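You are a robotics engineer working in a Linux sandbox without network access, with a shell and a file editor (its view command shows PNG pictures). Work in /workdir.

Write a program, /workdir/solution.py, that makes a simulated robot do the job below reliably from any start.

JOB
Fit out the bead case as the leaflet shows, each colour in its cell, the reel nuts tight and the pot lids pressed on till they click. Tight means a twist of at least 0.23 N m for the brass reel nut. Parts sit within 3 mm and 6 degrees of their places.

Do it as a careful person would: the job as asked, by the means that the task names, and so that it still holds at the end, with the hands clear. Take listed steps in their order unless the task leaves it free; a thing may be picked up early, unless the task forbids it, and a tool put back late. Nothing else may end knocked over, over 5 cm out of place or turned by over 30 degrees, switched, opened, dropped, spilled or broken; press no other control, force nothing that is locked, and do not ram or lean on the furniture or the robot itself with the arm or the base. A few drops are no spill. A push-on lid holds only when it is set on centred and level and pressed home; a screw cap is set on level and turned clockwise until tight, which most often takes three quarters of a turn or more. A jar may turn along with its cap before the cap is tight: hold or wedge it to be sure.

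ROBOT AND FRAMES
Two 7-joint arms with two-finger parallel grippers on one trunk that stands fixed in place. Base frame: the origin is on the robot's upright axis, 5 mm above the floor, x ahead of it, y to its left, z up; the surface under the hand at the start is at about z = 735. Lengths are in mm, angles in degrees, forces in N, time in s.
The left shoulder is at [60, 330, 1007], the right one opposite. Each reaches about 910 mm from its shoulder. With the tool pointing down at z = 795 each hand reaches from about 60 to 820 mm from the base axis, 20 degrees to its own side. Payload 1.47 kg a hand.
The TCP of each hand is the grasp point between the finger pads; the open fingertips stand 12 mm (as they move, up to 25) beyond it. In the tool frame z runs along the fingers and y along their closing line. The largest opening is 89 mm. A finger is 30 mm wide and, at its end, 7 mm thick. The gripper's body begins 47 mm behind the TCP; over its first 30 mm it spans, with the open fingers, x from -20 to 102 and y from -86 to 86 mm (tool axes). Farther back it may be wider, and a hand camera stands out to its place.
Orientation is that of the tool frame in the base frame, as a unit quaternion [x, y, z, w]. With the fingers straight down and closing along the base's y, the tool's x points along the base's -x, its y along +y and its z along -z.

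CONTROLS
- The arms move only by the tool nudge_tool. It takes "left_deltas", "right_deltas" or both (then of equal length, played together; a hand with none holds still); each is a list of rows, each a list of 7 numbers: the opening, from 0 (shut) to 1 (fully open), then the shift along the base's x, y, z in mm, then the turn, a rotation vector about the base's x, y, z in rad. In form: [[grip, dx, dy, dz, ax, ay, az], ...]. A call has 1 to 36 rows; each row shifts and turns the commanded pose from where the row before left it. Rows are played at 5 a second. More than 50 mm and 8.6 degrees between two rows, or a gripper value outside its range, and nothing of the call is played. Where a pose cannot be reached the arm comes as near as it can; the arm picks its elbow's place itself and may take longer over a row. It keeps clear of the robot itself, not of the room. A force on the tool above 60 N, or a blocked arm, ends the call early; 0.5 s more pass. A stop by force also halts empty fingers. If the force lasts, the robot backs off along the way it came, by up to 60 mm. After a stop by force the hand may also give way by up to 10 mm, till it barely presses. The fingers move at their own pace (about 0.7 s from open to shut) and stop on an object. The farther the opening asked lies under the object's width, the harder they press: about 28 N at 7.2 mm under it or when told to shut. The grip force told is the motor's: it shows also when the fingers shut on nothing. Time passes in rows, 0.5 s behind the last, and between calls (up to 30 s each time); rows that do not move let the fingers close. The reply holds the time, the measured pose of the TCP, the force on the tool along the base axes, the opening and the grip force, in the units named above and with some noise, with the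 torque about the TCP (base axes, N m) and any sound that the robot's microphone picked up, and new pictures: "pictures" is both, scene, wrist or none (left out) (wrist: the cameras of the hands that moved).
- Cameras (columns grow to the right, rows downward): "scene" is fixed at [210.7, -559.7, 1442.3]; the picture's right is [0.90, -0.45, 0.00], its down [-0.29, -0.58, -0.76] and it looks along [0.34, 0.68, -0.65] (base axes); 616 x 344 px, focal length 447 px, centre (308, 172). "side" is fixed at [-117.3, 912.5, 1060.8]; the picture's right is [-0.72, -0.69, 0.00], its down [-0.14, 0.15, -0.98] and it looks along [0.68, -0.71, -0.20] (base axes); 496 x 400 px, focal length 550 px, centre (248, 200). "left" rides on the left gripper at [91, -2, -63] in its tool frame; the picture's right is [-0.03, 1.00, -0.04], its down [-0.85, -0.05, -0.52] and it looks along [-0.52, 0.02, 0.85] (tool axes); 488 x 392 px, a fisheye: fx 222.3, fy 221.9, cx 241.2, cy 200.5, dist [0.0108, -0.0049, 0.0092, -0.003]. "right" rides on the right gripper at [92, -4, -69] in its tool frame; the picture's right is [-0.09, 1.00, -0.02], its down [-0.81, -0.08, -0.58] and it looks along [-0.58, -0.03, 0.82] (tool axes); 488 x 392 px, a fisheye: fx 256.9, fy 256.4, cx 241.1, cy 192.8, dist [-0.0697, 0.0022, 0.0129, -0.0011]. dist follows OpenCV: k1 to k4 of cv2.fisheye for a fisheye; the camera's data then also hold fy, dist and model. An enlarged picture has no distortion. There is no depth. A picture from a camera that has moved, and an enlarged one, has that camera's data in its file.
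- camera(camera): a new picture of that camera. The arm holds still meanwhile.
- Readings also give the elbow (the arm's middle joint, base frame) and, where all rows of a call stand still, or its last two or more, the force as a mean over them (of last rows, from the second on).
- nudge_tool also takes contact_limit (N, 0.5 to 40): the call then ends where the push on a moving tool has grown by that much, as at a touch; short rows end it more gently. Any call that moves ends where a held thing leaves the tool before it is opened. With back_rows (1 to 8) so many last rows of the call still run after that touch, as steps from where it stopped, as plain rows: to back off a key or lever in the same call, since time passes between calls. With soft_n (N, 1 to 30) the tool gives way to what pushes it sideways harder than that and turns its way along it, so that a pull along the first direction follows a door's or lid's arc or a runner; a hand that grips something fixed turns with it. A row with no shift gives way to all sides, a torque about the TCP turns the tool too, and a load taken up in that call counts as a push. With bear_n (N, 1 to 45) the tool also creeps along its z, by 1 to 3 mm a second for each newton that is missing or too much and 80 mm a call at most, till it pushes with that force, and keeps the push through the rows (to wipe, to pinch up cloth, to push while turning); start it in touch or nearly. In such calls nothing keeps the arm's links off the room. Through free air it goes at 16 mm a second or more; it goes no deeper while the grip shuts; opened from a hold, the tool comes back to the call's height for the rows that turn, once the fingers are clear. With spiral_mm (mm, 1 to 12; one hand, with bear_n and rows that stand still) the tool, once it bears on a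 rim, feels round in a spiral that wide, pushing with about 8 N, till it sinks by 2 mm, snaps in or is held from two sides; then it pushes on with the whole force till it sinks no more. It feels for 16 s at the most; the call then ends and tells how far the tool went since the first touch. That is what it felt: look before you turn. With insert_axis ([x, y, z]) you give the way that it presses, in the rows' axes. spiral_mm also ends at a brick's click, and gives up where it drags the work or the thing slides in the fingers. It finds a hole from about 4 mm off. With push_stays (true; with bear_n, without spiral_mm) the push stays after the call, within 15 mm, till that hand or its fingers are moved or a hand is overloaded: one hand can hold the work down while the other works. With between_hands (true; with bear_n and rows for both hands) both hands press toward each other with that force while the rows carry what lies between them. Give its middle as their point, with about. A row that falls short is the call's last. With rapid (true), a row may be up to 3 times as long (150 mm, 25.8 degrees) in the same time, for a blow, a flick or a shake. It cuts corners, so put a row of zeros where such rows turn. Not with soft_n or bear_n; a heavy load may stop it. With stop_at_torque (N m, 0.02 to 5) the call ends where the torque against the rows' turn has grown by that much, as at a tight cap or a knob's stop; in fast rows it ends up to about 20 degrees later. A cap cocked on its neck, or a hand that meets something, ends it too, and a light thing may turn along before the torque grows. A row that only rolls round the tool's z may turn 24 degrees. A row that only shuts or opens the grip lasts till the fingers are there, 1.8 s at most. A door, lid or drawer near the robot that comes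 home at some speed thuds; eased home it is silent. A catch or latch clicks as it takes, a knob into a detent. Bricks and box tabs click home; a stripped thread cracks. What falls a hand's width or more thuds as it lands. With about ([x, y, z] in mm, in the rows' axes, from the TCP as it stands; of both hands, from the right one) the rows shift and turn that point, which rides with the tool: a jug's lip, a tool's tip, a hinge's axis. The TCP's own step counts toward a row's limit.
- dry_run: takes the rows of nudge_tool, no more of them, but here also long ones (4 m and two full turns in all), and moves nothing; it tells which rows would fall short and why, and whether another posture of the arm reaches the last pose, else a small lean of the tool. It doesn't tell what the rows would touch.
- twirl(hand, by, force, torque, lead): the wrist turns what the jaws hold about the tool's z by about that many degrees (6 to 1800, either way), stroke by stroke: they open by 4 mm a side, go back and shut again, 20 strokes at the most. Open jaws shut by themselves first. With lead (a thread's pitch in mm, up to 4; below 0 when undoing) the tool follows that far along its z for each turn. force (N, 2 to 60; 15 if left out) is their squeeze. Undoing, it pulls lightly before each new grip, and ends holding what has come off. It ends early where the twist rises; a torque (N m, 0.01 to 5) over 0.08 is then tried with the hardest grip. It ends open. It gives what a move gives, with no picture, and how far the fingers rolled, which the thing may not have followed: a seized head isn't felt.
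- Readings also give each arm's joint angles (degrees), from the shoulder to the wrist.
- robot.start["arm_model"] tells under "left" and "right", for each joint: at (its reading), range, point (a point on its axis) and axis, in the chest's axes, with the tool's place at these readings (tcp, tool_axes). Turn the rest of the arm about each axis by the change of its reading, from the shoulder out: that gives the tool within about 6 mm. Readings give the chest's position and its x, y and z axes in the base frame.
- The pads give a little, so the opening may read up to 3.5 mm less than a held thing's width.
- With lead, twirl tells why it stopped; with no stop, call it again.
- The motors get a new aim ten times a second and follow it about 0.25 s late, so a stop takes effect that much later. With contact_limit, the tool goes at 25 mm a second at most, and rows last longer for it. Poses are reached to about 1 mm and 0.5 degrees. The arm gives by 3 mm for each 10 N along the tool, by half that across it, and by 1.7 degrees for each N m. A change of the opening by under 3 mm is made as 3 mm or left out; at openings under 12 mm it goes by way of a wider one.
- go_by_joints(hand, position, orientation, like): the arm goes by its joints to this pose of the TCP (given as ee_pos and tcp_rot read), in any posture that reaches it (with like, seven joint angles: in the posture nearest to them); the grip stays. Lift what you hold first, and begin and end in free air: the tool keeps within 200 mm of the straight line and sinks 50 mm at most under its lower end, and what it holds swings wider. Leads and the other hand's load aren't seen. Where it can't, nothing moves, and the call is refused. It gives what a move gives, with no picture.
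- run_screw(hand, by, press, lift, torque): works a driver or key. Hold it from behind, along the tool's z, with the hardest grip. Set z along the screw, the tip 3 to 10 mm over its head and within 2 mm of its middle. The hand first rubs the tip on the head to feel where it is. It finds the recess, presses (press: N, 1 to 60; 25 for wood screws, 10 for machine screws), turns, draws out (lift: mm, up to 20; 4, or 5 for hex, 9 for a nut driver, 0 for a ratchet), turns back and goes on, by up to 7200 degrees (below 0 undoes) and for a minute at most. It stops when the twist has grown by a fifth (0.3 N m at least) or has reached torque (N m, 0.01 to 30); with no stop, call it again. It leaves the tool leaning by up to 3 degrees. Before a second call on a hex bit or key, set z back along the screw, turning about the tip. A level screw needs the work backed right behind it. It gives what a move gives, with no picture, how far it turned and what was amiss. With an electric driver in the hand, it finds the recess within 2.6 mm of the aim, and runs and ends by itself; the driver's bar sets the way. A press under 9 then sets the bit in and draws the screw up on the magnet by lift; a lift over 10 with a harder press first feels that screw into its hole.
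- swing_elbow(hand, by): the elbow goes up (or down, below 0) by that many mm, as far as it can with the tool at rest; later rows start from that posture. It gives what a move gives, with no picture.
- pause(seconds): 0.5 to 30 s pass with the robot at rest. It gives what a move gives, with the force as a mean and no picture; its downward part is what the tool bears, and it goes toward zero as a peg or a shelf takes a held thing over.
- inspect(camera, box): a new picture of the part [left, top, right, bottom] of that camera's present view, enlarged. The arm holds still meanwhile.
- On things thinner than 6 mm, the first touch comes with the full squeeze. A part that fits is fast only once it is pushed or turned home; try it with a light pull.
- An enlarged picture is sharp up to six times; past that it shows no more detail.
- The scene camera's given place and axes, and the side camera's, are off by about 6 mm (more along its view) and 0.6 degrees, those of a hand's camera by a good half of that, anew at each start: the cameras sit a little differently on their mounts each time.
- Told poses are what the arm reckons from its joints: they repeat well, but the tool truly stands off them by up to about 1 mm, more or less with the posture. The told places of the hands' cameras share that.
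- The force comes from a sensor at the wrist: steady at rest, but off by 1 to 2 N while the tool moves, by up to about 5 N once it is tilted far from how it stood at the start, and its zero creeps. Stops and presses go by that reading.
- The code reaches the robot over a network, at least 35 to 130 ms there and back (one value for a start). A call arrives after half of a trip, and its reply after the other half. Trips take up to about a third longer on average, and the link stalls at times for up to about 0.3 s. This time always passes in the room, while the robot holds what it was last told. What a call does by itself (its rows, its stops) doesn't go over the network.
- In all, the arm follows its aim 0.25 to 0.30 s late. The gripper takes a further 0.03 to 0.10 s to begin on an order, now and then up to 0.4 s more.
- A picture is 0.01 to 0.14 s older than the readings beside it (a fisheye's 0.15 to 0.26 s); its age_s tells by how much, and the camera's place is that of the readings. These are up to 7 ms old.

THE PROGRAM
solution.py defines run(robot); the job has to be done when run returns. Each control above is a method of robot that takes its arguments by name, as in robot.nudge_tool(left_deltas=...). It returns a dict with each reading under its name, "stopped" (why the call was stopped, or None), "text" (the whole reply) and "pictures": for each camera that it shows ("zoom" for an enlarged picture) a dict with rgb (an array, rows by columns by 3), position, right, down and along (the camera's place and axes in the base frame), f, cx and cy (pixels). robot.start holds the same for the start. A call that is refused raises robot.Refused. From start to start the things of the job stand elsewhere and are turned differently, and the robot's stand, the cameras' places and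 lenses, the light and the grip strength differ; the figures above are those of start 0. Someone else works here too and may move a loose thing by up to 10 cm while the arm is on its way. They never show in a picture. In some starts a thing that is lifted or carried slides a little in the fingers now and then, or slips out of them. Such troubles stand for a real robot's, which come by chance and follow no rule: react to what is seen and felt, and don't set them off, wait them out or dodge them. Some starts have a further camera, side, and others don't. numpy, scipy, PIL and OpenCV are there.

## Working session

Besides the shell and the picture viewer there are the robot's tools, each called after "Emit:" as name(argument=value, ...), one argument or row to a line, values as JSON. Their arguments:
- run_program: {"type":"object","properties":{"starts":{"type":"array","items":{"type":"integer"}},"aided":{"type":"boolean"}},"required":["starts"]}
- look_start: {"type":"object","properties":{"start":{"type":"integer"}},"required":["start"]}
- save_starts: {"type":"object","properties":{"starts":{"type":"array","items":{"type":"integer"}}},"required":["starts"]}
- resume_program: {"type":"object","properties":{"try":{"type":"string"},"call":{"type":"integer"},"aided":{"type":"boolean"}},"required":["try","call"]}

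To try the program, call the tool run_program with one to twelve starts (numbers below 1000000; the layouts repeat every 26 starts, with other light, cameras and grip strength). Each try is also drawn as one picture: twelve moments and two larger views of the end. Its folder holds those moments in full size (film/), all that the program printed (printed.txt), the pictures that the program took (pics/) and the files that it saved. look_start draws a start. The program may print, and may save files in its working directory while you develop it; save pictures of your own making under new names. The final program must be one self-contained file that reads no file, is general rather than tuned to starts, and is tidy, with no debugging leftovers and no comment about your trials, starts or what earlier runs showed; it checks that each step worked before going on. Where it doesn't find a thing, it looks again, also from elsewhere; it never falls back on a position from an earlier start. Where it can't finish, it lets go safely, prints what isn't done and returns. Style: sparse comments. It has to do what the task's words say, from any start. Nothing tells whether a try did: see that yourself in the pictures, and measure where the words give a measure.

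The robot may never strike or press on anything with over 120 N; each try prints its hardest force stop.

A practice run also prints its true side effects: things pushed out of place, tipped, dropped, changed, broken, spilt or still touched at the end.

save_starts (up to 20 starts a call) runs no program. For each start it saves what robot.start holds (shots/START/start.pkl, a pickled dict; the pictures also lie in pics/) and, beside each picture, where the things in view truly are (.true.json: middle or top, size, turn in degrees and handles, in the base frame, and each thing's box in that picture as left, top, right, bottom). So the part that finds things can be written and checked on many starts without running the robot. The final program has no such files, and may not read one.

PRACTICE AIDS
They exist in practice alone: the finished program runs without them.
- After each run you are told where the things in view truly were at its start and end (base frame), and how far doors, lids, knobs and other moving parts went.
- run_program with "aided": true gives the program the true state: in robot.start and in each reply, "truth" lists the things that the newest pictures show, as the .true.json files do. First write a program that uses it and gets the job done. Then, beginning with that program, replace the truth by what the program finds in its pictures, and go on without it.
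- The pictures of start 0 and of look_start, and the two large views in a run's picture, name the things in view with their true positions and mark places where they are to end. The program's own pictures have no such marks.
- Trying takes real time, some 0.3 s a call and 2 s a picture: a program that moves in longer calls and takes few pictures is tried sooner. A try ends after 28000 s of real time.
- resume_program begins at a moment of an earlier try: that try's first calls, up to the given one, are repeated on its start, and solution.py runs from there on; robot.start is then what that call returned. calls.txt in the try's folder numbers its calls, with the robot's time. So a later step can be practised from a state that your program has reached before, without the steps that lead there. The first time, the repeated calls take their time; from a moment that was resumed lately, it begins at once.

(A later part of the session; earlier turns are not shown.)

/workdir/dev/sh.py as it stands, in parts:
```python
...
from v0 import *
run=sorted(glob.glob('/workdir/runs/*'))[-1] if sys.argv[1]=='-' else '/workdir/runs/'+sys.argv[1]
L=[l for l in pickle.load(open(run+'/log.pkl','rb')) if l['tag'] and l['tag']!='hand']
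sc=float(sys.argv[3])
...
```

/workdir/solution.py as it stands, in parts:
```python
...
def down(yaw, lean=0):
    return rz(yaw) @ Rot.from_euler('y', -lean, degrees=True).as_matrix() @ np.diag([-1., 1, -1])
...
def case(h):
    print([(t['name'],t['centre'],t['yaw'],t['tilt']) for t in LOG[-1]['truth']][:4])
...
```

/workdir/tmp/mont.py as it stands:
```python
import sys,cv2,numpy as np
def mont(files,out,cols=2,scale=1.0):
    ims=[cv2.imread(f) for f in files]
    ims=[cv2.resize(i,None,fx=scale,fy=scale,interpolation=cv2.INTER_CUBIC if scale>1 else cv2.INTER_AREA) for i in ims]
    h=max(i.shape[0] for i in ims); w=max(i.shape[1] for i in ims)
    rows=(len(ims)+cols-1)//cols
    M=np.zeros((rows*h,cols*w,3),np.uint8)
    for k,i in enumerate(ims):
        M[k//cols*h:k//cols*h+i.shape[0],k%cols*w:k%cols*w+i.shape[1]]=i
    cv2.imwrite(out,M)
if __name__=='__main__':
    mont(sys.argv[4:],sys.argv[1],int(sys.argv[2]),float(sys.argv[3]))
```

Emit:
run_program(
  starts=[26],
  aided=true,
)

```text
start 26: the program ran to its end; ended at 121 s after 91 calls; force stops 0; side effects: none; picture: runs/019_start26/film.png
truly, at the start (base frame, mm): oak bead case middle [513.0, 104.0, 762.0], turned 93.0 degrees; long divider middle [662.0, 92.0, 755.0], turned -56.0 degrees; short divider middle [644.0, -83.0, 755.0], turned -160.0 degrees; short divider middle [658.0, -121.0, 755.0], turned -160.0 degrees; short divider middle [672.0, -160.0, 755.0], turned -160.0 degrees; orange bead pot middle [438.0, 343.0, 762.0], turned -26.0 degrees; green bead pot middle [520.0, -80.0, 762.0], turned 6.0 degrees; yellow bead pot middle [409.0, 526.0, 762.0], turned 175.0 degrees; blue bead pot middle [537.0, 514.0, 762.0], turned -178.0 degrees; purple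 bead pot middle [706.0, 487.0, 762.0], turned -169.0 degrees; red bead pot middle [655.0, 261.0, 762.0], turned -27.0 degrees; pink cord reel middle [438.0, -78.0, 752.0], turned 13.0 degrees; teal cord reel middle [585.0, 356.0, 752.0], turned -131.0 degrees; white pot lid middle [652.0, 389.0, 741.0], turned 96.0 degrees; white pot lid middle [338.0, 338.0, 741.0], turned -37.0 degrees; white pot lid middle [516.0, 432.0, 741.0], turned 85.0 degrees
truly, at the end (base frame, mm): oak bead case middle [513.0, 104.0, 762.0], turned 93.0 degrees; long divider middle [662.0, 92.0, 755.0], turned -56.0 degrees; short divider middle [644.0, -83.0, 755.0], turned -160.0 degrees; short divider middle [658.0, -121.0, 755.0], turned -160.0 degrees; short divider middle [672.0, -160.0, 755.0], turned -160.0 degrees; orange bead pot middle [438.0, 343.0, 762.0], turned -26.0 degrees; green bead pot middle [520.0, -80.0, 762.0], turned 6.0 degrees; yellow bead pot middle [409.0, 526.0, 762.0], turned 175.0 degrees; blue bead pot middle [537.0, 514.0, 762.0], turned -178.0 degrees; purple bead pot middle [706.0, 487.0, 762.0], turned -169.0 degrees; red bead pot middle [655.0, 261.0, 762.0], turned -27.0 degrees; pink cord reel middle [438.0, -78.0, 752.0], turned 13.0 degrees; teal cord reel middle [585.0, 356.0, 752.0], turned -131.0 degrees; white pot lid middle [652.0, 389.0, 741.0], turned 96.0 degrees; white pot lid middle [338.0, 338.0, 741.0], turned -37.0 degrees; white pot lid middle [516.0, 432.0, 741.0], turned 85.0 degrees
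    0.11]
x-.25 [553.2   0.1 900.6] [-180.      0.11    0.11]
x-.25 [553.2   0.1 900.6] [-180.      0.11    0.11]
x-.25 [552.6  -0.  900.7] [-180.      0.11    0.11]
x-.25 [552.6  -0.  900.4] [-180.      0.11    0.11]
x-.25 [552.6  -0.  900.5] [-180.      0.11    0.11]
x-.25 [551.3  -0.1 900.6] [-180.      0.11    0.11]
x-.25 [551.1  -0.  900.4] [-180.      0.11    0.11]
x-.25 [551.1  -0.  900.4] [-180.      0.11    0.11]
updown [550.6   0.  901.5] [-180.      0.11    0.11]
updown [551.2   0.1 901.1] [179.89   0.     0.11]
updown [551.    0.  901.1] [-180.      0.11    0.11]
updown [551.1  -0.  901.6] [-180.      0.11    0.11]
updown slow [550.8   0.4 900.4] [180.     0.     0.11]
updown slow [551.2   0.3 900.6] [180.     0.     0.11]
updown slow [550.9   0.1 900.7] [180.     0.     0.11]
updown slow [550.9  -0.  900.3] [180.     0.     0.11]
roll [551.8  -0.3 901.2] [-179.89   -0.      0.11]
roll [551.4  -0.1 900.4] [180.    -0.11   0.34]
roll [550.8   0.4 900.7] [-180.      0.11    0.23]
roll [551.7  -0.4 900.6] [-179.89   -0.11    0.11]
roll+jaws [551.1   0.6 900.4] [-180.      0.11    0.46]
roll+jaws [551.1   0.1 901. ] [-180.      0.11    0.34]
roll+jaws [551.2  -0.2 901. ] [-179.77   -0.      0.34]
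roll+jaws [551.4   0.1 900.1] [-179.77    0.11    0.46]
hold [551.4   0.1 900.1] [-179.77    0.11    0.46]
hold [551.4   0.1 900.1] [-179.77    0.11    0.46]
hold [551.4   0.1 900.1] [-179.77    0.11    0.46]
hold [551.4   0.1 900.1] [-179.77    0.11    0.46]
far [537.5  -8.1 900.8] [-180.      0.34    0.23]
far [536.5  -7.7 900.5] [-180.      0.46    0.23]
far [536.7  -7.2 899.9] [-180.      0.46    0.23]
far [536.7  -8.2 899.8] [-180.      0.46    0.23]
hold [536.3  -7.6 899.5] [-180.      0.11    0.34]
hold [536.3  -7.6 899.5] [-180.      0.11    0.34]
hold [536.3  -7.6 899.5] [-180.      0.11    0.34]
hold [536.3  -7.6 899.5] [-180.      0.11    0.34]
far1 [537.   -6.8 900.5] [-180.      0.11    0.34]
far1 [536.8  -7.4 899.9] [-179.77    0.46    0.23]
far1 [537.   -7.1 900.2] [180.     0.34   0.  ]
far1 [537.   -7.2 900.6] [180.     0.23   0.  ]
hold [537.1  -7.  900.2] [-179.89   -0.      0.11]
hold [537.1  -7.  900.2] [-179.89   -0.      0.11]
guard [536.6  -7.3 896.1] [-179.89   -0.      0.11]
guard [536.8  -7.5 890.4] [-179.89   -0.      0.11]
guard [536.8  -7.5 885.9] [-179.89   -0.      0.11]
guard [537.4  -7.2 881. ] [-179.89   -0.      0.11]
guard [537.   -7.4 875.3] [-179.89   -0.      0.11]
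guard [537.1  -7.5 870.5] [-179.89   -0.      0.11]
```

```bash
cd /workdir && cut -c1-100 runs/019_start26/printed.txt | head -42
```

```text
park t 4.0 [330.1 559.8 999.8] [-139.87    0.11    0.04] F [-0.2 -0.2  0. ] T [ 0.02 -0.03  0.01] o 
[-41.7 -23.7   1.1 134.6   0.6  68.9  -0.9]
park t 7.5 [ 329.4 -560.1  999.8] [139.76  -0.08  -0.22] F [ 0.1  0.  -0.3] T [0.   0.01 0.  ] o 88.
[-38.3 -23.6  -2.  134.5  -0.6  69.1   0.4]
start [551.3   0.  900.8] [-180.      0.11    0.11]
x+.25 [551.2  -0.1 900.5] [-180.      0.11    0.11]
x+.25 [551.2   0.  900.6] [-180.      0.11    0.11]
x+.25 [551.2  -0.1 900.6] [-180.      0.11    0.11]
x+.25 [551.8   0.  900.5] [180.     0.     0.11]
x+.25 [551.8   0.  900.7] [-180.      0.11    0.11]
x+.25 [551.8   0.  900.7] [-180.      0.11    0.11]
x+.25 [553.1   0.1 900.5] [180.     0.     0.11]
x+.25 [553.2  -0.  900.6] [-180.      0.11    0.11]
x+.25 [553.2   0.1 900.6] [-180.      0.11    0.11]
x+.25 [553.2   0.1 900.6] [-180.      0.11    0.11]
x+.25 [553.1   0.1 900.6] [-180.      0.11    0.11]
x+.25 [553.2   0.1 900.6] [-180.      0.11    0.11]
x-.25 [553.2   0.1 900.6] [-180.      0.11    0.11]
x-.25 [553.2   0.1 900.6] [-180.      0.11    0.11]
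x-.25 [553.2   0.1 900.6] [-180.      0.11    0.11]
x-.25 [553.1   0.1 900.6] [-180.      0.11    0.11]
x-.25 [553.2   0.1 900.6] [-180.      0.11    0.11]
x-.25 [553.2   0.1 900.6] [-180.      0.11    0.11]
x-.25 [552.6  -0.  900.7] [-180.      0.11    0.11]
x-.25 [552.6  -0.  900.4] [-180.      0.11    0.11]
x-.25 [552.6  -0.  900.5] [-180.      0.11    0.11]
x-.25 [551.3  -0.1 900.6] [-180.      0.11    0.11]
x-.25 [551.1  -0.  900.4] [-180.      0.11    0.11]
x-.25 [551.1  -0.  900.4] [-180.      0.11    0.11]
updown [550.6   0.  901.5] [-180.      0.11    0.11]
updown [551.2   0.1 901.1] [179.89   0.     0.11]
updown [551.    0.  901.1] [-180.      0.11    0.11]
updown [551.1  -0.  901.6] [-180.      0.11    0.11]
updown slow [550.8   0.4 900.4] [180.     0.     0.11]
updown slow [551.2   0.3 900.6] [180.     0.     0.11]
updown slow [550.9   0.1 900.7] [180.     0.     0.11]
updown slow [550.9  -0.  900.3] [180.     0.     0.11]
roll [551.8  -0.3 901.2] [-179.89   -0.      0.11]
roll [551.4  -0.1 900.4] [180.    -0.11   0.34]
roll [550.8   0.4 900.7] [-180.      0.11    0.23]
roll [551.7  -0.4 900.6] [-179.89   -0.11    0.11]
roll+jaws [551.1   0.6 900.4] [-180.      0.11    0.46]
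```

```bash
cd /workdir && df -h . | tail -1; du -sh runs; ls runs/016_start26/pics | head -5; cat runs/016_start26/pics/$(ls runs/016_start26/pics | grep json | tail -1) | head -c 900; python tmp/mont.py tmp/a.png 2 1.5 shots/5/pics/000_left.png shots/5/pics/000_right.png
```

```text
/dev/vda        252G  1.8G   80G   3% /
412M	runs
169_zoom.json
169_zoom.png
172_right.json
172_right.png
173_zoom.json
{"position": [629.7, 184.0, 865.4], "right": [-0.1822, -0.9826, 0.0364], "down": [-0.8739, 0.1788, 0.4521], "along": [-0.4508, 0.0505, -0.8912], "f": 770.6, "cx": 177.1, "cy": -129.5, "age_s": 0.202}
```

View /workdir/tmp/a.png

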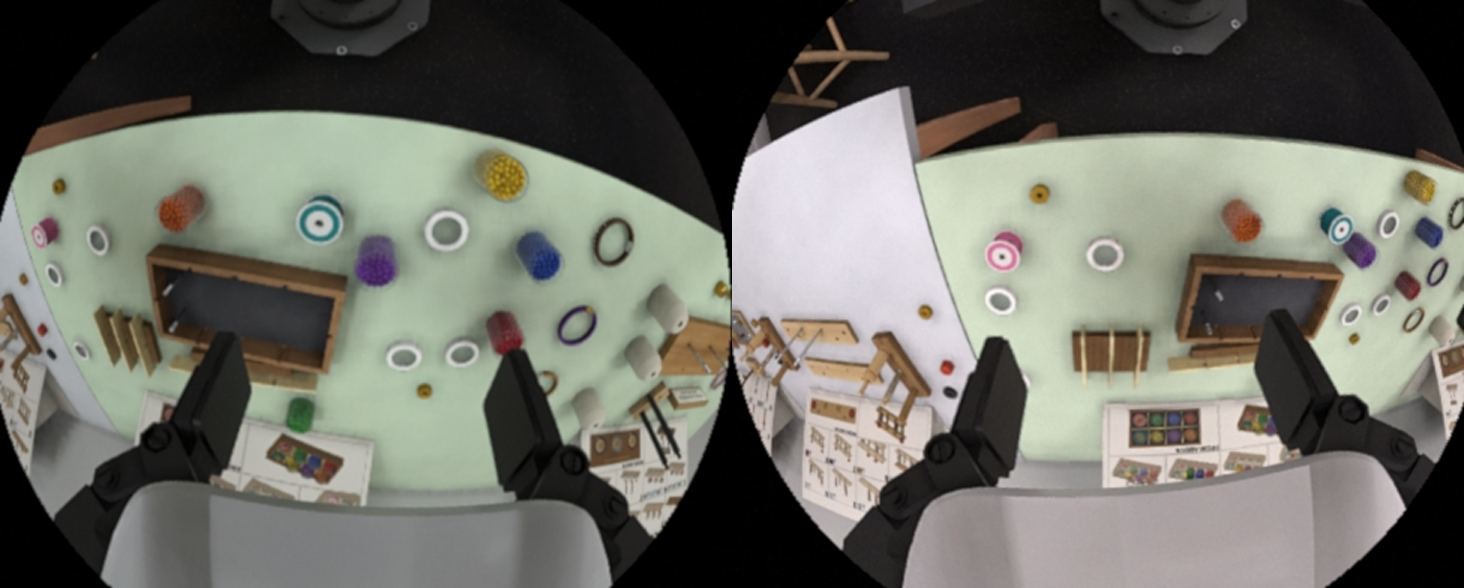

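```bash
mkdir -p /workdir/src && cd /workdir && cat > src/a_base.py <<'E'
"""Fits out the bead case: dividers, reels, nuts, pots and lids, in the leaflet's order.

Lengths are in mm and angles in degrees. Part sizes are nominal; the set's true scale is measured on the case.
"""
import itertools

import cv2
import numpy as np
from scipy import ndimage
from scipy.optimize import least_squares, linear_sum_assignment
from scipy.spatial.transform import Rotation

UP = np.array([0., 0., 1.])
norm = np.linalg.norm


class Trouble(Exception):
    """A step did not work; it may be tried again."""


def rz(angle):
    c, s = np.cos(np.radians(angle)), np.sin(np.radians(angle))
    return np.array([[c, -s, 0], [s, c, 0], [0, 0, 1]])


def spin(vector):
    return Rotation.from_rotvec(vector, degrees=True).as_matrix()


def turn_between(a, b):
    return Rotation.from_matrix(b @ a.T).as_rotvec(degrees=True)


def wrap(angle, period=360):
    return (angle + period / 2) % period - period / 2


def bearing(v):
    return np.degrees(np.arctan2(v[1], v[0]))


def flat(v):
    return np.asarray(v, float) * [1, 1, 0]


def tool(heading, lean=0):
    """Tool axes with the camera side toward heading and the fingers leaning that way from straight down."""
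    return rz(heading) @ spin([0, -lean, 0]) @ np.diag([1., -1, -1])


def attitude(axes):
    return bearing([-axes[1, 1], axes[0, 1]]), np.degrees(np.arctan2(axes[2, 0], -axes[2, 2]))


def circle(count):
    a = np.linspace(0, 2 * np.pi, count, endpoint=False)
    return np.c_[np.cos(a), np.sin(a), 0 * a]


def corners(*ranges):
    return np.array(list(itertools.product(*ranges)), float)


def fingertip(opening):
    """How far the fingertips stand beyond the TCP."""
    return float(np.interp(opening, [4, 20, 30, 44, 50, 60, 70, 80, 89], [25, 25.4, 25.1, 23.8, 23, 21.3, 18.9, 15.8, 12.4]))


class View:
    """An enlarged picture with its camera's place."""

    def __init__(self, picture, hand=None):
        self.rgb = picture['rgb']
        u, _, vt = np.linalg.svd([picture['right'], picture['down'], picture['along']])
        self.told = np.array(picture['position'], float), u @ vt
        self.f, self.centre = picture['f'], np.array([picture['cx'], picture['cy']]) - 0.5
        self.tool = hand and (hand.pos, hand.axes, hand.opening)
        self.correct(hand.mount if hand else np.zeros(6))

    def correct(self, mount):
        pos, axes = self.told
        self.pos, self.axes = pos + mount[:3] @ axes, spin(mount[3:]).T @ axes

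    def project(self, points):
        v = (points - self.pos) @ self.axes.T
        return self.centre + self.f * v[..., :2] / np.maximum(v[..., 2:], 1e-3)

    def ray(self, pixels):
        x = (pixels - self.centre) / self.f
        return np.concatenate([x, np.ones_like(x[..., :1])], -1) @ self.axes

    def on_level(self, pixels, z):
        d = self.ray(pixels)
        return self.pos + d * ((z - self.pos[2]) / d[..., 2])[..., None]

    def sample(self, pixels, image=None):
        image = self.rgb.astype(np.float32) if image is None else image
        grid = np.clip(pixels, -9, 9999).astype(np.float32).reshape(-1, pixels.shape[-2], 2)
        return cv2.remap(image, grid, None, cv2.INTER_LINEAR).reshape(pixels.shape[:-1] + image.shape[2:])
E
cat > src/b_hand.py <<'E'


class Hand:
    OPEN = 89.

    def __init__(self, robot, name):
        self.robot, self.name = robot, name
        self.side = 1 if name == 'left' else -1
        self.model, self.lens = robot.start['arm_model'][name], robot.start['pictures'][name]
        self.shoulder = np.add(robot.start['chest position'], self.model['point'][0])
        self.mount = np.zeros(6)
        self.read(robot.start)
        self.aim, self.jaw = (self.pos, self.axes), self.opening
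        self.lens_pos = (self.lens['position'] - self.pos) @ self.axes
        self.lens_axes = np.array([self.lens[k] for k in ('right', 'down', 'along')]) @ self.axes

    def read(self, reply):
        def get(key):
            return np.array(reply[f'{self.name}_{key}'], float)
        self.pos, self.axes = get('ee_pos'), Rotation.from_quat(get('tcp_rot')).as_matrix()
        self.force = get('mean force' if f'{self.name}_mean force' in reply else 'ft_force')
        self.torque, self.opening, self.joints = get('wrist_torque'), float(get('opening')), get('joint angles')
        self.stopped, self.text = reply.get('stopped'), reply.get('text', '')

    def play(self, steps, **options):
        """Plays rows of (shift, turn in degrees) with the jaws as last set."""
        for i in range(0, len(steps), 36):
            rows = [[float(v) for v in (min(self.jaw / self.OPEN, 1), *shift, *np.radians(turn))]
                    for shift, turn in steps[i:i + 36]]
            self.read(self.robot.nudge_tool(**{f'{self.name}_deltas': rows}, **options))
            if self.stopped:
                self.aim = self.pos, self.axes
                return False
            for shift, turn in steps[i:i + 36]:
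                self.aim = self.aim[0] + shift, spin(turn) @ self.aim[1]
        return True

    def rest(self, rows=2):
        self.play([STILL] * rows)

    def jaws(self, opening):
        self.jaw = opening
        self.rest(1)

    def twist(self, pos, heading):
        return wrap(heading - bearing(pos - self.shoulder))

    def path(self, pos, axes, start=None):
        """Poses along a straight move that eases out and keeps the last joint off its dead zone."""
        pos0, axes0 = start or self.aim
        (heading0, lean0), (heading1, lean1) = attitude(axes0), attitude(axes)
        sweep = self.twist(pos, heading1) - self.twist(pos0, heading0)
        sweep += wrap(bearing(pos - self.shoulder) - bearing(pos0 - self.shoulder))
        tilt = turn_between(axes0, rz(-sweep) @ axes)
        count = int(max(norm(pos - pos0) / 42, np.hypot(sweep, norm(tilt)) / 8.3)) + 1
        shares = np.cumsum([1.] * count + [0.5, 0.2])
        return [(pos0 + t * (pos - pos0), rz(t * sweep) @ spin(t * tilt) @ axes0) for t in shares / shares[-1]]

    def steps(self, poses):
        poses = [self.aim] + poses
        return [(b[0] - a[0], turn_between(a[1], b[1])) for a, b in zip(poses, poses[1:])]

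    def go(self, pos, axes=None, via=()):
        """Moves through free air and makes sure that the tool has arrived."""
        pos, axes = np.array(pos, float), self.aim[1] if axes is None else axes
        for _ in range(3):
            poses = []
            for pose in [*via, (pos, axes)]:
                poses += self.path(*pose, poses[-1] if poses else None)
            if not self.play(self.steps(poses) + [STILL]):
                raise Trouble(f'the {self.name} hand was stopped on its way')
            via, miss, skew = (), self.pos - pos, turn_between(axes, self.axes)
            if norm(miss) < 2.5 and norm(skew) < 1.2:
                self.aim = pos + 0.3 * miss, spin(0.3 * skew) @ axes
                return
            self.rest()
            self.aim = self.pos, self.axes
        raise Trouble(f'the {self.name} hand does not reach its aim')

    def park(self):
        quat = Rotation.from_matrix(tool(40 * self.side)).as_quat()
        self.read(self.robot.go_by_joints(hand=self.name, position=[330., 560. * self.side, 1030.],
                                          orientation=quat.tolist(), like=[-40., -20., 0., 135., 0., 65., 0.]))
        self.aim = self.pos, self.axes

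    def look(self, points):
        """An enlarged picture from this hand's camera that takes in the points."""
        lens = self.lens
        v = ((points - self.pos) @ self.axes - self.lens_pos) @ self.lens_axes.T
        off_axis = norm(v[:, :2], axis=1) + 1e-9
        angle = np.arctan2(off_axis, v[:, 2])
        radius = angle * np.polyval([*lens['dist'][::-1], 1], angle ** 2)
        pixels = [lens['cx'], lens['cy']] + v[:, :2] * (radius / off_axis)[:, None] * [lens['f'], lens['fy']]
        return View(enlarge(self.robot, self.name, pixels, lens['rgb'].shape), self)


STILL = np.zeros(3), np.zeros(3)


def enlarge(robot, camera, pixels, shape):
    size = np.array(shape[1::-1])
    half = np.clip(np.ptp(pixels, axis=0).max() / 2, 25, size.min() / 2)
    middle = np.clip((pixels.min(0) + pixels.max(0)) / 2, half, size - half)
    box = np.round([*(middle - half), *(middle + half)]).astype(int).tolist()
    return robot.inspect(camera=camera, box=box)['pictures']['zoom']
E
cat > dev/wrap.py <<'E'


# ---- dev wrapper ----
import pickle, time, traceback
np.set_printoptions(precision=2, suppress=True, linewidth=200)
LOG=[]; TAG=['']
class Spy:
    def __init__(s,robot): s.r=robot; s.start=robot.start; s.Refused=robot.Refused; s.last=robot.start; s.n=0; s.truth=robot.start.get('truth')
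    def __getattr__(s,name):
        if name.startswith('__'): raise AttributeError(name)
        def call(**k):
            s.n+=1
            r=getattr(s.r,name)(**k)
            if 'left_ee_pos' in r: s.last=r
            if r.get('truth'): s.truth=r['truth']
            if name=='inspect':
                p=dict(r['pictures']['zoom']); p.pop('rgb'); c=k['camera']
                e=dict(tag=TAG[0],n=s.n,t=s.last.get('time_s'),hand=c,pic=p,box=k['box'],truth=r.get('truth'))
                if c in('left','right'): e.update(p=s.last[c+'_ee_pos'],quat=s.last[c+'_tcp_rot'],o=s.last[c+'_opening'],q=s.last[c+'_joint angles'])
                LOG.append(e)
            return r
        return call
def run(robot):
    try: main(Spy(robot))
    finally: pickle.dump(dict(start=robot.start,log=LOG),open('log.pkl','wb'))
E
cat > dev/c1.py <<'E'
def cone(h,pitch,side,half):
    d=np.array([[-np.tan(np.radians(a)),np.tan(np.radians(b)),1] for a,b in [(pitch-half,side),(pitch+half,side),(pitch,side-half),(pitch,side+half)]])
    return h.pos+(h.lens_pos+300*d)@h.axes.T
def main(robot):
    Hs=[Hand(robot,n) for n in ('left','right')]
    for h in Hs: h.park()
    c=[t for t in robot.start['truth'] if 'case' in t['name']][0]; C=np.array(c['centre'])
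    box=C+corners([-135,135],[-75,75],[-30,15])@rz(c['yaw']).T*c['size'][0]/240
    for h in Hs:
        for i,(x,y,lean) in enumerate([(340,480,16),(340,290,16),(340,100,16),(560,100,28),(560,290,28),(560,480,28)]):
            try: h.go([x,y*h.side,1100],tool(0,lean))
            except Trouble as e: print(e,x,y,h.pos,h.joints)
            TAG[0]='survey'
            for side in (-20,20): h.look(cone(h,17,side,25))
            if i in (1,2,3):
                TAG[0]='finger'
                for sg in (-1,1): h.look(h.pos+corners([-18,18],[40*sg,62*sg],[-35,16])@h.axes.T)
        for tw,z,lean in [(-110,130,0),(-60,260,0),(0,130,0),(0,200,30),(60,260,0),(110,130,0)]:
            ax=tool(bearing(C-h.shoulder)+tw,lean)
            p=C+z*UP; p=p-flat(ax@[40,0,z])
            d=flat(p-h.shoulder); p-=d/norm(d)*max(0,norm(d)-(600 if z<200 else 520)-lean*3)
            try: h.go(p,ax)
            except Trouble as e: print(e,tw,p,h.pos,h.joints)
            TAG[0]='case'; h.look(box)
        h.park()
    print(robot.last['time_s'])
E
cat src/a_base.py src/b_hand.py dev/wrap.py dev/c1.py > solution.py
```

```text
(no output)
```

Emit:
run_program(
  starts=[27,29],
  aided=true,
)

```text
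start 27: the program ran to its end; ended at 78 s after 76 calls; force stops 0; side effects: none; picture: runs/020_start27/film.png
truly, at the start (base frame, mm): oak bead case middle [568.0, 140.0, 769.0], turned -61.0 degrees; long divider middle [720.0, 82.0, 757.0], turned -83.0 degrees; short divider middle [753.0, -89.0, 762.0], turned -151.0 degrees; short divider middle [772.0, -123.0, 762.0], turned -151.0 degrees; short divider middle [791.0, -158.0, 762.0], turned -151.0 degrees; blue bead pot middle [351.0, 475.0, 769.0], turned -70.0 degrees; orange bead pot middle [567.0, 393.0, 769.0], turned -130.0 degrees; yellow bead pot middle [529.0, -189.0, 769.0], turned 21.0 degrees; purple bead pot middle [496.0, 275.0, 769.0], turned 77.0 degrees; red bead pot middle [416.0, 241.0, 769.0], turned 94.0 degrees; green bead pot middle [664.0, -264.0, 769.0], turned -49.0 degrees; teal cord reel middle [653.0, 496.0, 759.0], turned 158.0 degrees; pink cord reel middle [405.0, 152.0, 759.0], turned -152.0 degrees; white pot lid middle [408.0, 334.0, 748.0], turned 121.0 degrees; white pot lid middle [682.0, 302.0, 748.0], turned -133.0 degrees; white pot lid middle [478.0, 473.0, 748.0], turned -66.0 degrees
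truly, at the end (base frame, mm): oak bead case middle [568.0, 140.0, 769.0], turned -61.0 degrees; long divider middle [720.0, 82.0, 757.0], turned -83.0 degrees; short divider middle [753.0, -89.0, 762.0], turned -151.0 degrees; short divider middle [772.0, -123.0, 762.0], turned -151.0 degrees; short divider middle [791.0, -158.0, 762.0], turned -151.0 degrees; blue bead pot middle [351.0, 475.0, 769.0], turned -70.0 degrees; orange bead pot middle [567.0, 393.0, 769.0], turned -130.0 degrees; yellow bead pot middle [529.0, -189.0, 769.0], turned 21.0 degrees; purple bead pot middle [496.0, 275.0, 769.0], turned 77.0 degrees; red bead pot middle [416.0, 241.0, 769.0], turned 94.0 degrees; green bead pot middle [664.0, -264.0, 769.0], turned -49.0 degrees; teal cord reel middle [653.0, 496.0, 759.0], turned 158.0 degrees; pink cord reel middle [405.0, 152.0, 759.0], turned -152.0 degrees; white pot lid middle [408.0, 334.0, 748.0], turned 121.0 degrees; white pot lid middle [682.0, 302.0, 748.0], turned -133.0 degrees; white pot lid middle [478.0, 473.0, 748.0], turned -66.0 degrees
78.0

start 29: the program ran to its end; ended at 78 s after 76 calls; force stops 0; side effects: none; picture: runs/020_start29/film.png
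truly, at the start (base frame, mm): oak bead case middle [527.0, -192.0, 760.0], turned -118.0 degrees; long divider middle [666.0, -218.0, 748.0], turned -105.0 degrees; short divider middle [605.0, -393.0, 753.0], turned 157.0 degrees; short divider middle [588.0, -432.0, 753.0], turned 157.0 degrees; short divider middle [572.0, -471.0, 753.0], turned 157.0 degrees; purple bead pot middle [702.0, 192.0, 760.0], turned 3.0 degrees; green bead pot middle [733.0, -26.0, 760.0], turned 135.0 degrees; yellow bead pot middle [528.0, -549.0, 760.0], turned -104.0 degrees; orange bead pot middle [632.0, 94.0, 760.0], turned 57.0 degrees; red bead pot middle [382.0, -454.0, 760.0], turned -133.0 degrees; blue bead pot middle [709.0, 60.0, 760.0], turned -139.0 degrees; teal cord reel middle [500.0, 106.0, 750.0], turned 41.0 degrees; pink cord reel middle [489.0, 6.0, 750.0], turned -77.0 degrees; white pot lid middle [595.0, 195.0, 738.0], turned -126.0 degrees; white pot lid middle [367.0, -157.0, 738.0], turned 86.0 degrees; white pot lid middle [431.0, 247.0, 738.0], turned 34.0 degrees
truly, at the end (base frame, mm): oak bead case middle [527.0, -192.0, 760.0], turned -118.0 degrees; long divider middle [666.0, -218.0, 748.0], turned -105.0 degrees; short divider middle [605.0, -393.0, 753.0], turned 157.0 degrees; short divider middle [588.0, -432.0, 753.0], turned 157.0 degrees; short divider middle [572.0, -471.0, 753.0], turned 157.0 degrees; purple bead pot middle [702.0, 192.0, 760.0], turned 3.0 degrees; green bead pot middle [733.0, -26.0, 760.0], turned 135.0 degrees; yellow bead pot middle [528.0, -549.0, 760.0], turned -104.0 degrees; orange bead pot middle [632.0, 94.0, 760.0], turned 57.0 degrees; red bead pot middle [382.0, -454.0, 760.0], turned -133.0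 degrees; blue bead pot middle [709.0, 60.0, 760.0], turned -139.0 degrees; teal cord reel middle [500.0, 106.0, 750.0], turned 41.0 degrees; pink cord reel middle [489.0, 6.0, 750.0], turned -77.0 degrees; white pot lid middle [595.0, 195.0, 738.0], turned -126.0 degrees; white pot lid middle [367.0, -157.0, 738.0], turned 86.0 degrees; white pot lid middle [431.0, 247.0, 738.0], turned 34.0 degrees
78.4
```

```bash
cd /workdir && cat > dev/off.py <<'E'
import glob,pickle,sys,os,time
for _f in sorted(glob.glob('/workdir/src/*.py')): exec(compile(open(_f).read(),_f,'exec'))
np.set_printoptions(precision=2, suppress=True, linewidth=200)
class FH: pass
def load(run,tags=None,mounts=None):
    if not run.startswith('/'): run='/workdir/runs/'+run
    D=pickle.load(open(run+'/log.pkl','rb')); F=sorted(glob.glob(run+'/pics/*_zoom.png'),key=lambda f:int(os.path.basename(f).split('_')[0]))[-len(D['log']):]
    assert len(F)==len(D['log']),(len(F),len(D['log']))
    V=[]
    for e,f in zip(D['log'],F):
        if tags and not any(e['tag'].startswith(t) for t in tags): continue
        h=None
        if 'p' in e:
            h=FH(); h.pos=np.array(e['p']); h.axes=Rotation.from_quat(e['quat']).as_matrix(); h.opening=e['o']; h.mount=(mounts or D.get('mounts') or {}).get(e['hand'],np.zeros(6))
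        v=View(dict(e['pic'],rgb=cv2.imread(f)[...,::-1].copy()),h); v.tag=e['tag']; v.hand=e['hand']; v.e=e; v.file=f; V.append(v)
    return D,V
def truths(D):
    T={}
    for e in [D['start']]+D['log']:
        for t in e.get('truth') or []: T[(t['name'],tuple(np.round(np.array(t['centre'])/8)))]=t
    return list(T.values())
def tile(ims,cols,out='/workdir/tmp/a.png',scale=1):
    if scale!=1: ims=[cv2.resize(np.asarray(i,np.float32),None,fx=scale,fy=scale,interpolation=cv2.INTER_AREA if scale<1 else cv2.INTER_CUBIC) for i in ims]
    h=max(i.shape[0] for i in ims); w=max(i.shape[1] for i in ims); rows=(len(ims)+cols-1)//cols
    M=np.zeros((rows*h,cols*w,3),np.uint8)
    for k,i in enumerate(ims): M[k//cols*h:k//cols*h+i.shape[0],k%cols*w:k%cols*w+i.shape[1]]=np.clip(i if i.ndim==3 else i[...,None],0,255)
    if out: cv2.imwrite(out,M[...,::-1])
    return M
def dots(im,px,col=(255,0,0),r=0):
    for p in np.reshape(px,(-1,2)):
        if np.all(np.abs(p)<5000): cv2.circle(im,(int(round(p[0])),int(round(p[1]))),r,col,-1)
    return im
def label(im,t,at=(3,12)): cv2.putText(im,t,at,0,.42,(0,0,0),3); cv2.putText(im,t,at,0,.42,(255,255,0),1); return im
E
cat > tmp/z.py <<'E'
exec(open('dev/off.py').read())
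D,V=load('020_start29')
tile([v.rgb for v in V],8,scale=.4)
E
python tmp/z.py
```

```text
(no output)
```

View /workdir/tmp/a.png

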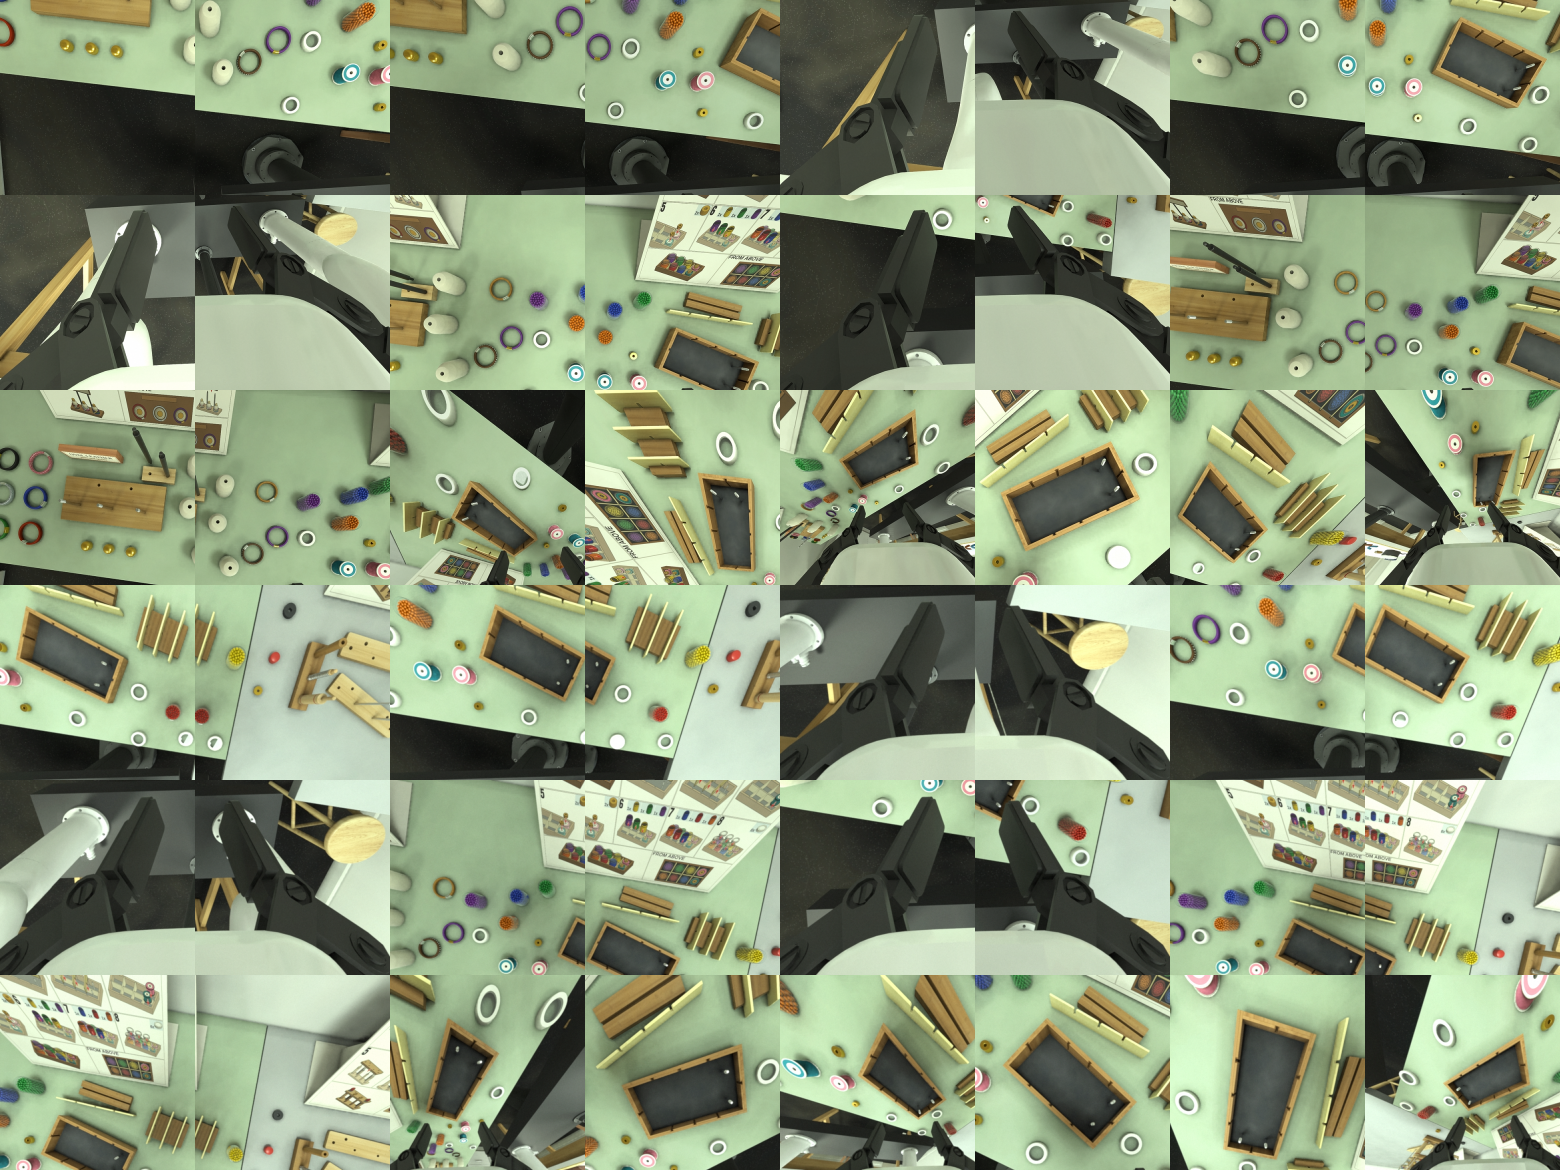

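```bash
cd /workdir && python - <<'E'
s=open('dev/c1.py').read()
a=s.index("            if i in (1,2,3):"); b=s.index("        for tw,z,lean")
s=s[:a]+'''        for y in (400,250):
            h.go([500,y*h.side,980],tool(-80*h.side,35)); TAG[0]='finger'
            for sg in (-1,1): h.look(h.pos+corners([-17,17],[42*sg,58*sg],[-30,15])@h.axes.T)
        h.jaws(30); h.rest(); TAG[0]='f30'; h.look(h.pos+corners([-17,17],[-28,28],[-18,27])@h.axes.T); h.jaws(89)
'''+s[b:]
s=s.replace("[(-110,130,0),(-60,260,0),(0,130,0),(0,200,30),(60,260,0),(110,130,0)]","[(-120,150,0),(-60,260,0),(0,150,0),(0,200,30),(60,260,0),(120,150,0)]").replace("ax@[40,0,z]","ax@[50-z*.25,0,z]")
open('dev/c1.py','w').write(s)
E
cat src/a_base.py src/b_hand.py dev/wrap.py dev/c1.py > solution.py; rm -rf runs/018_* runs/019_*
```

```text
(no output)
```

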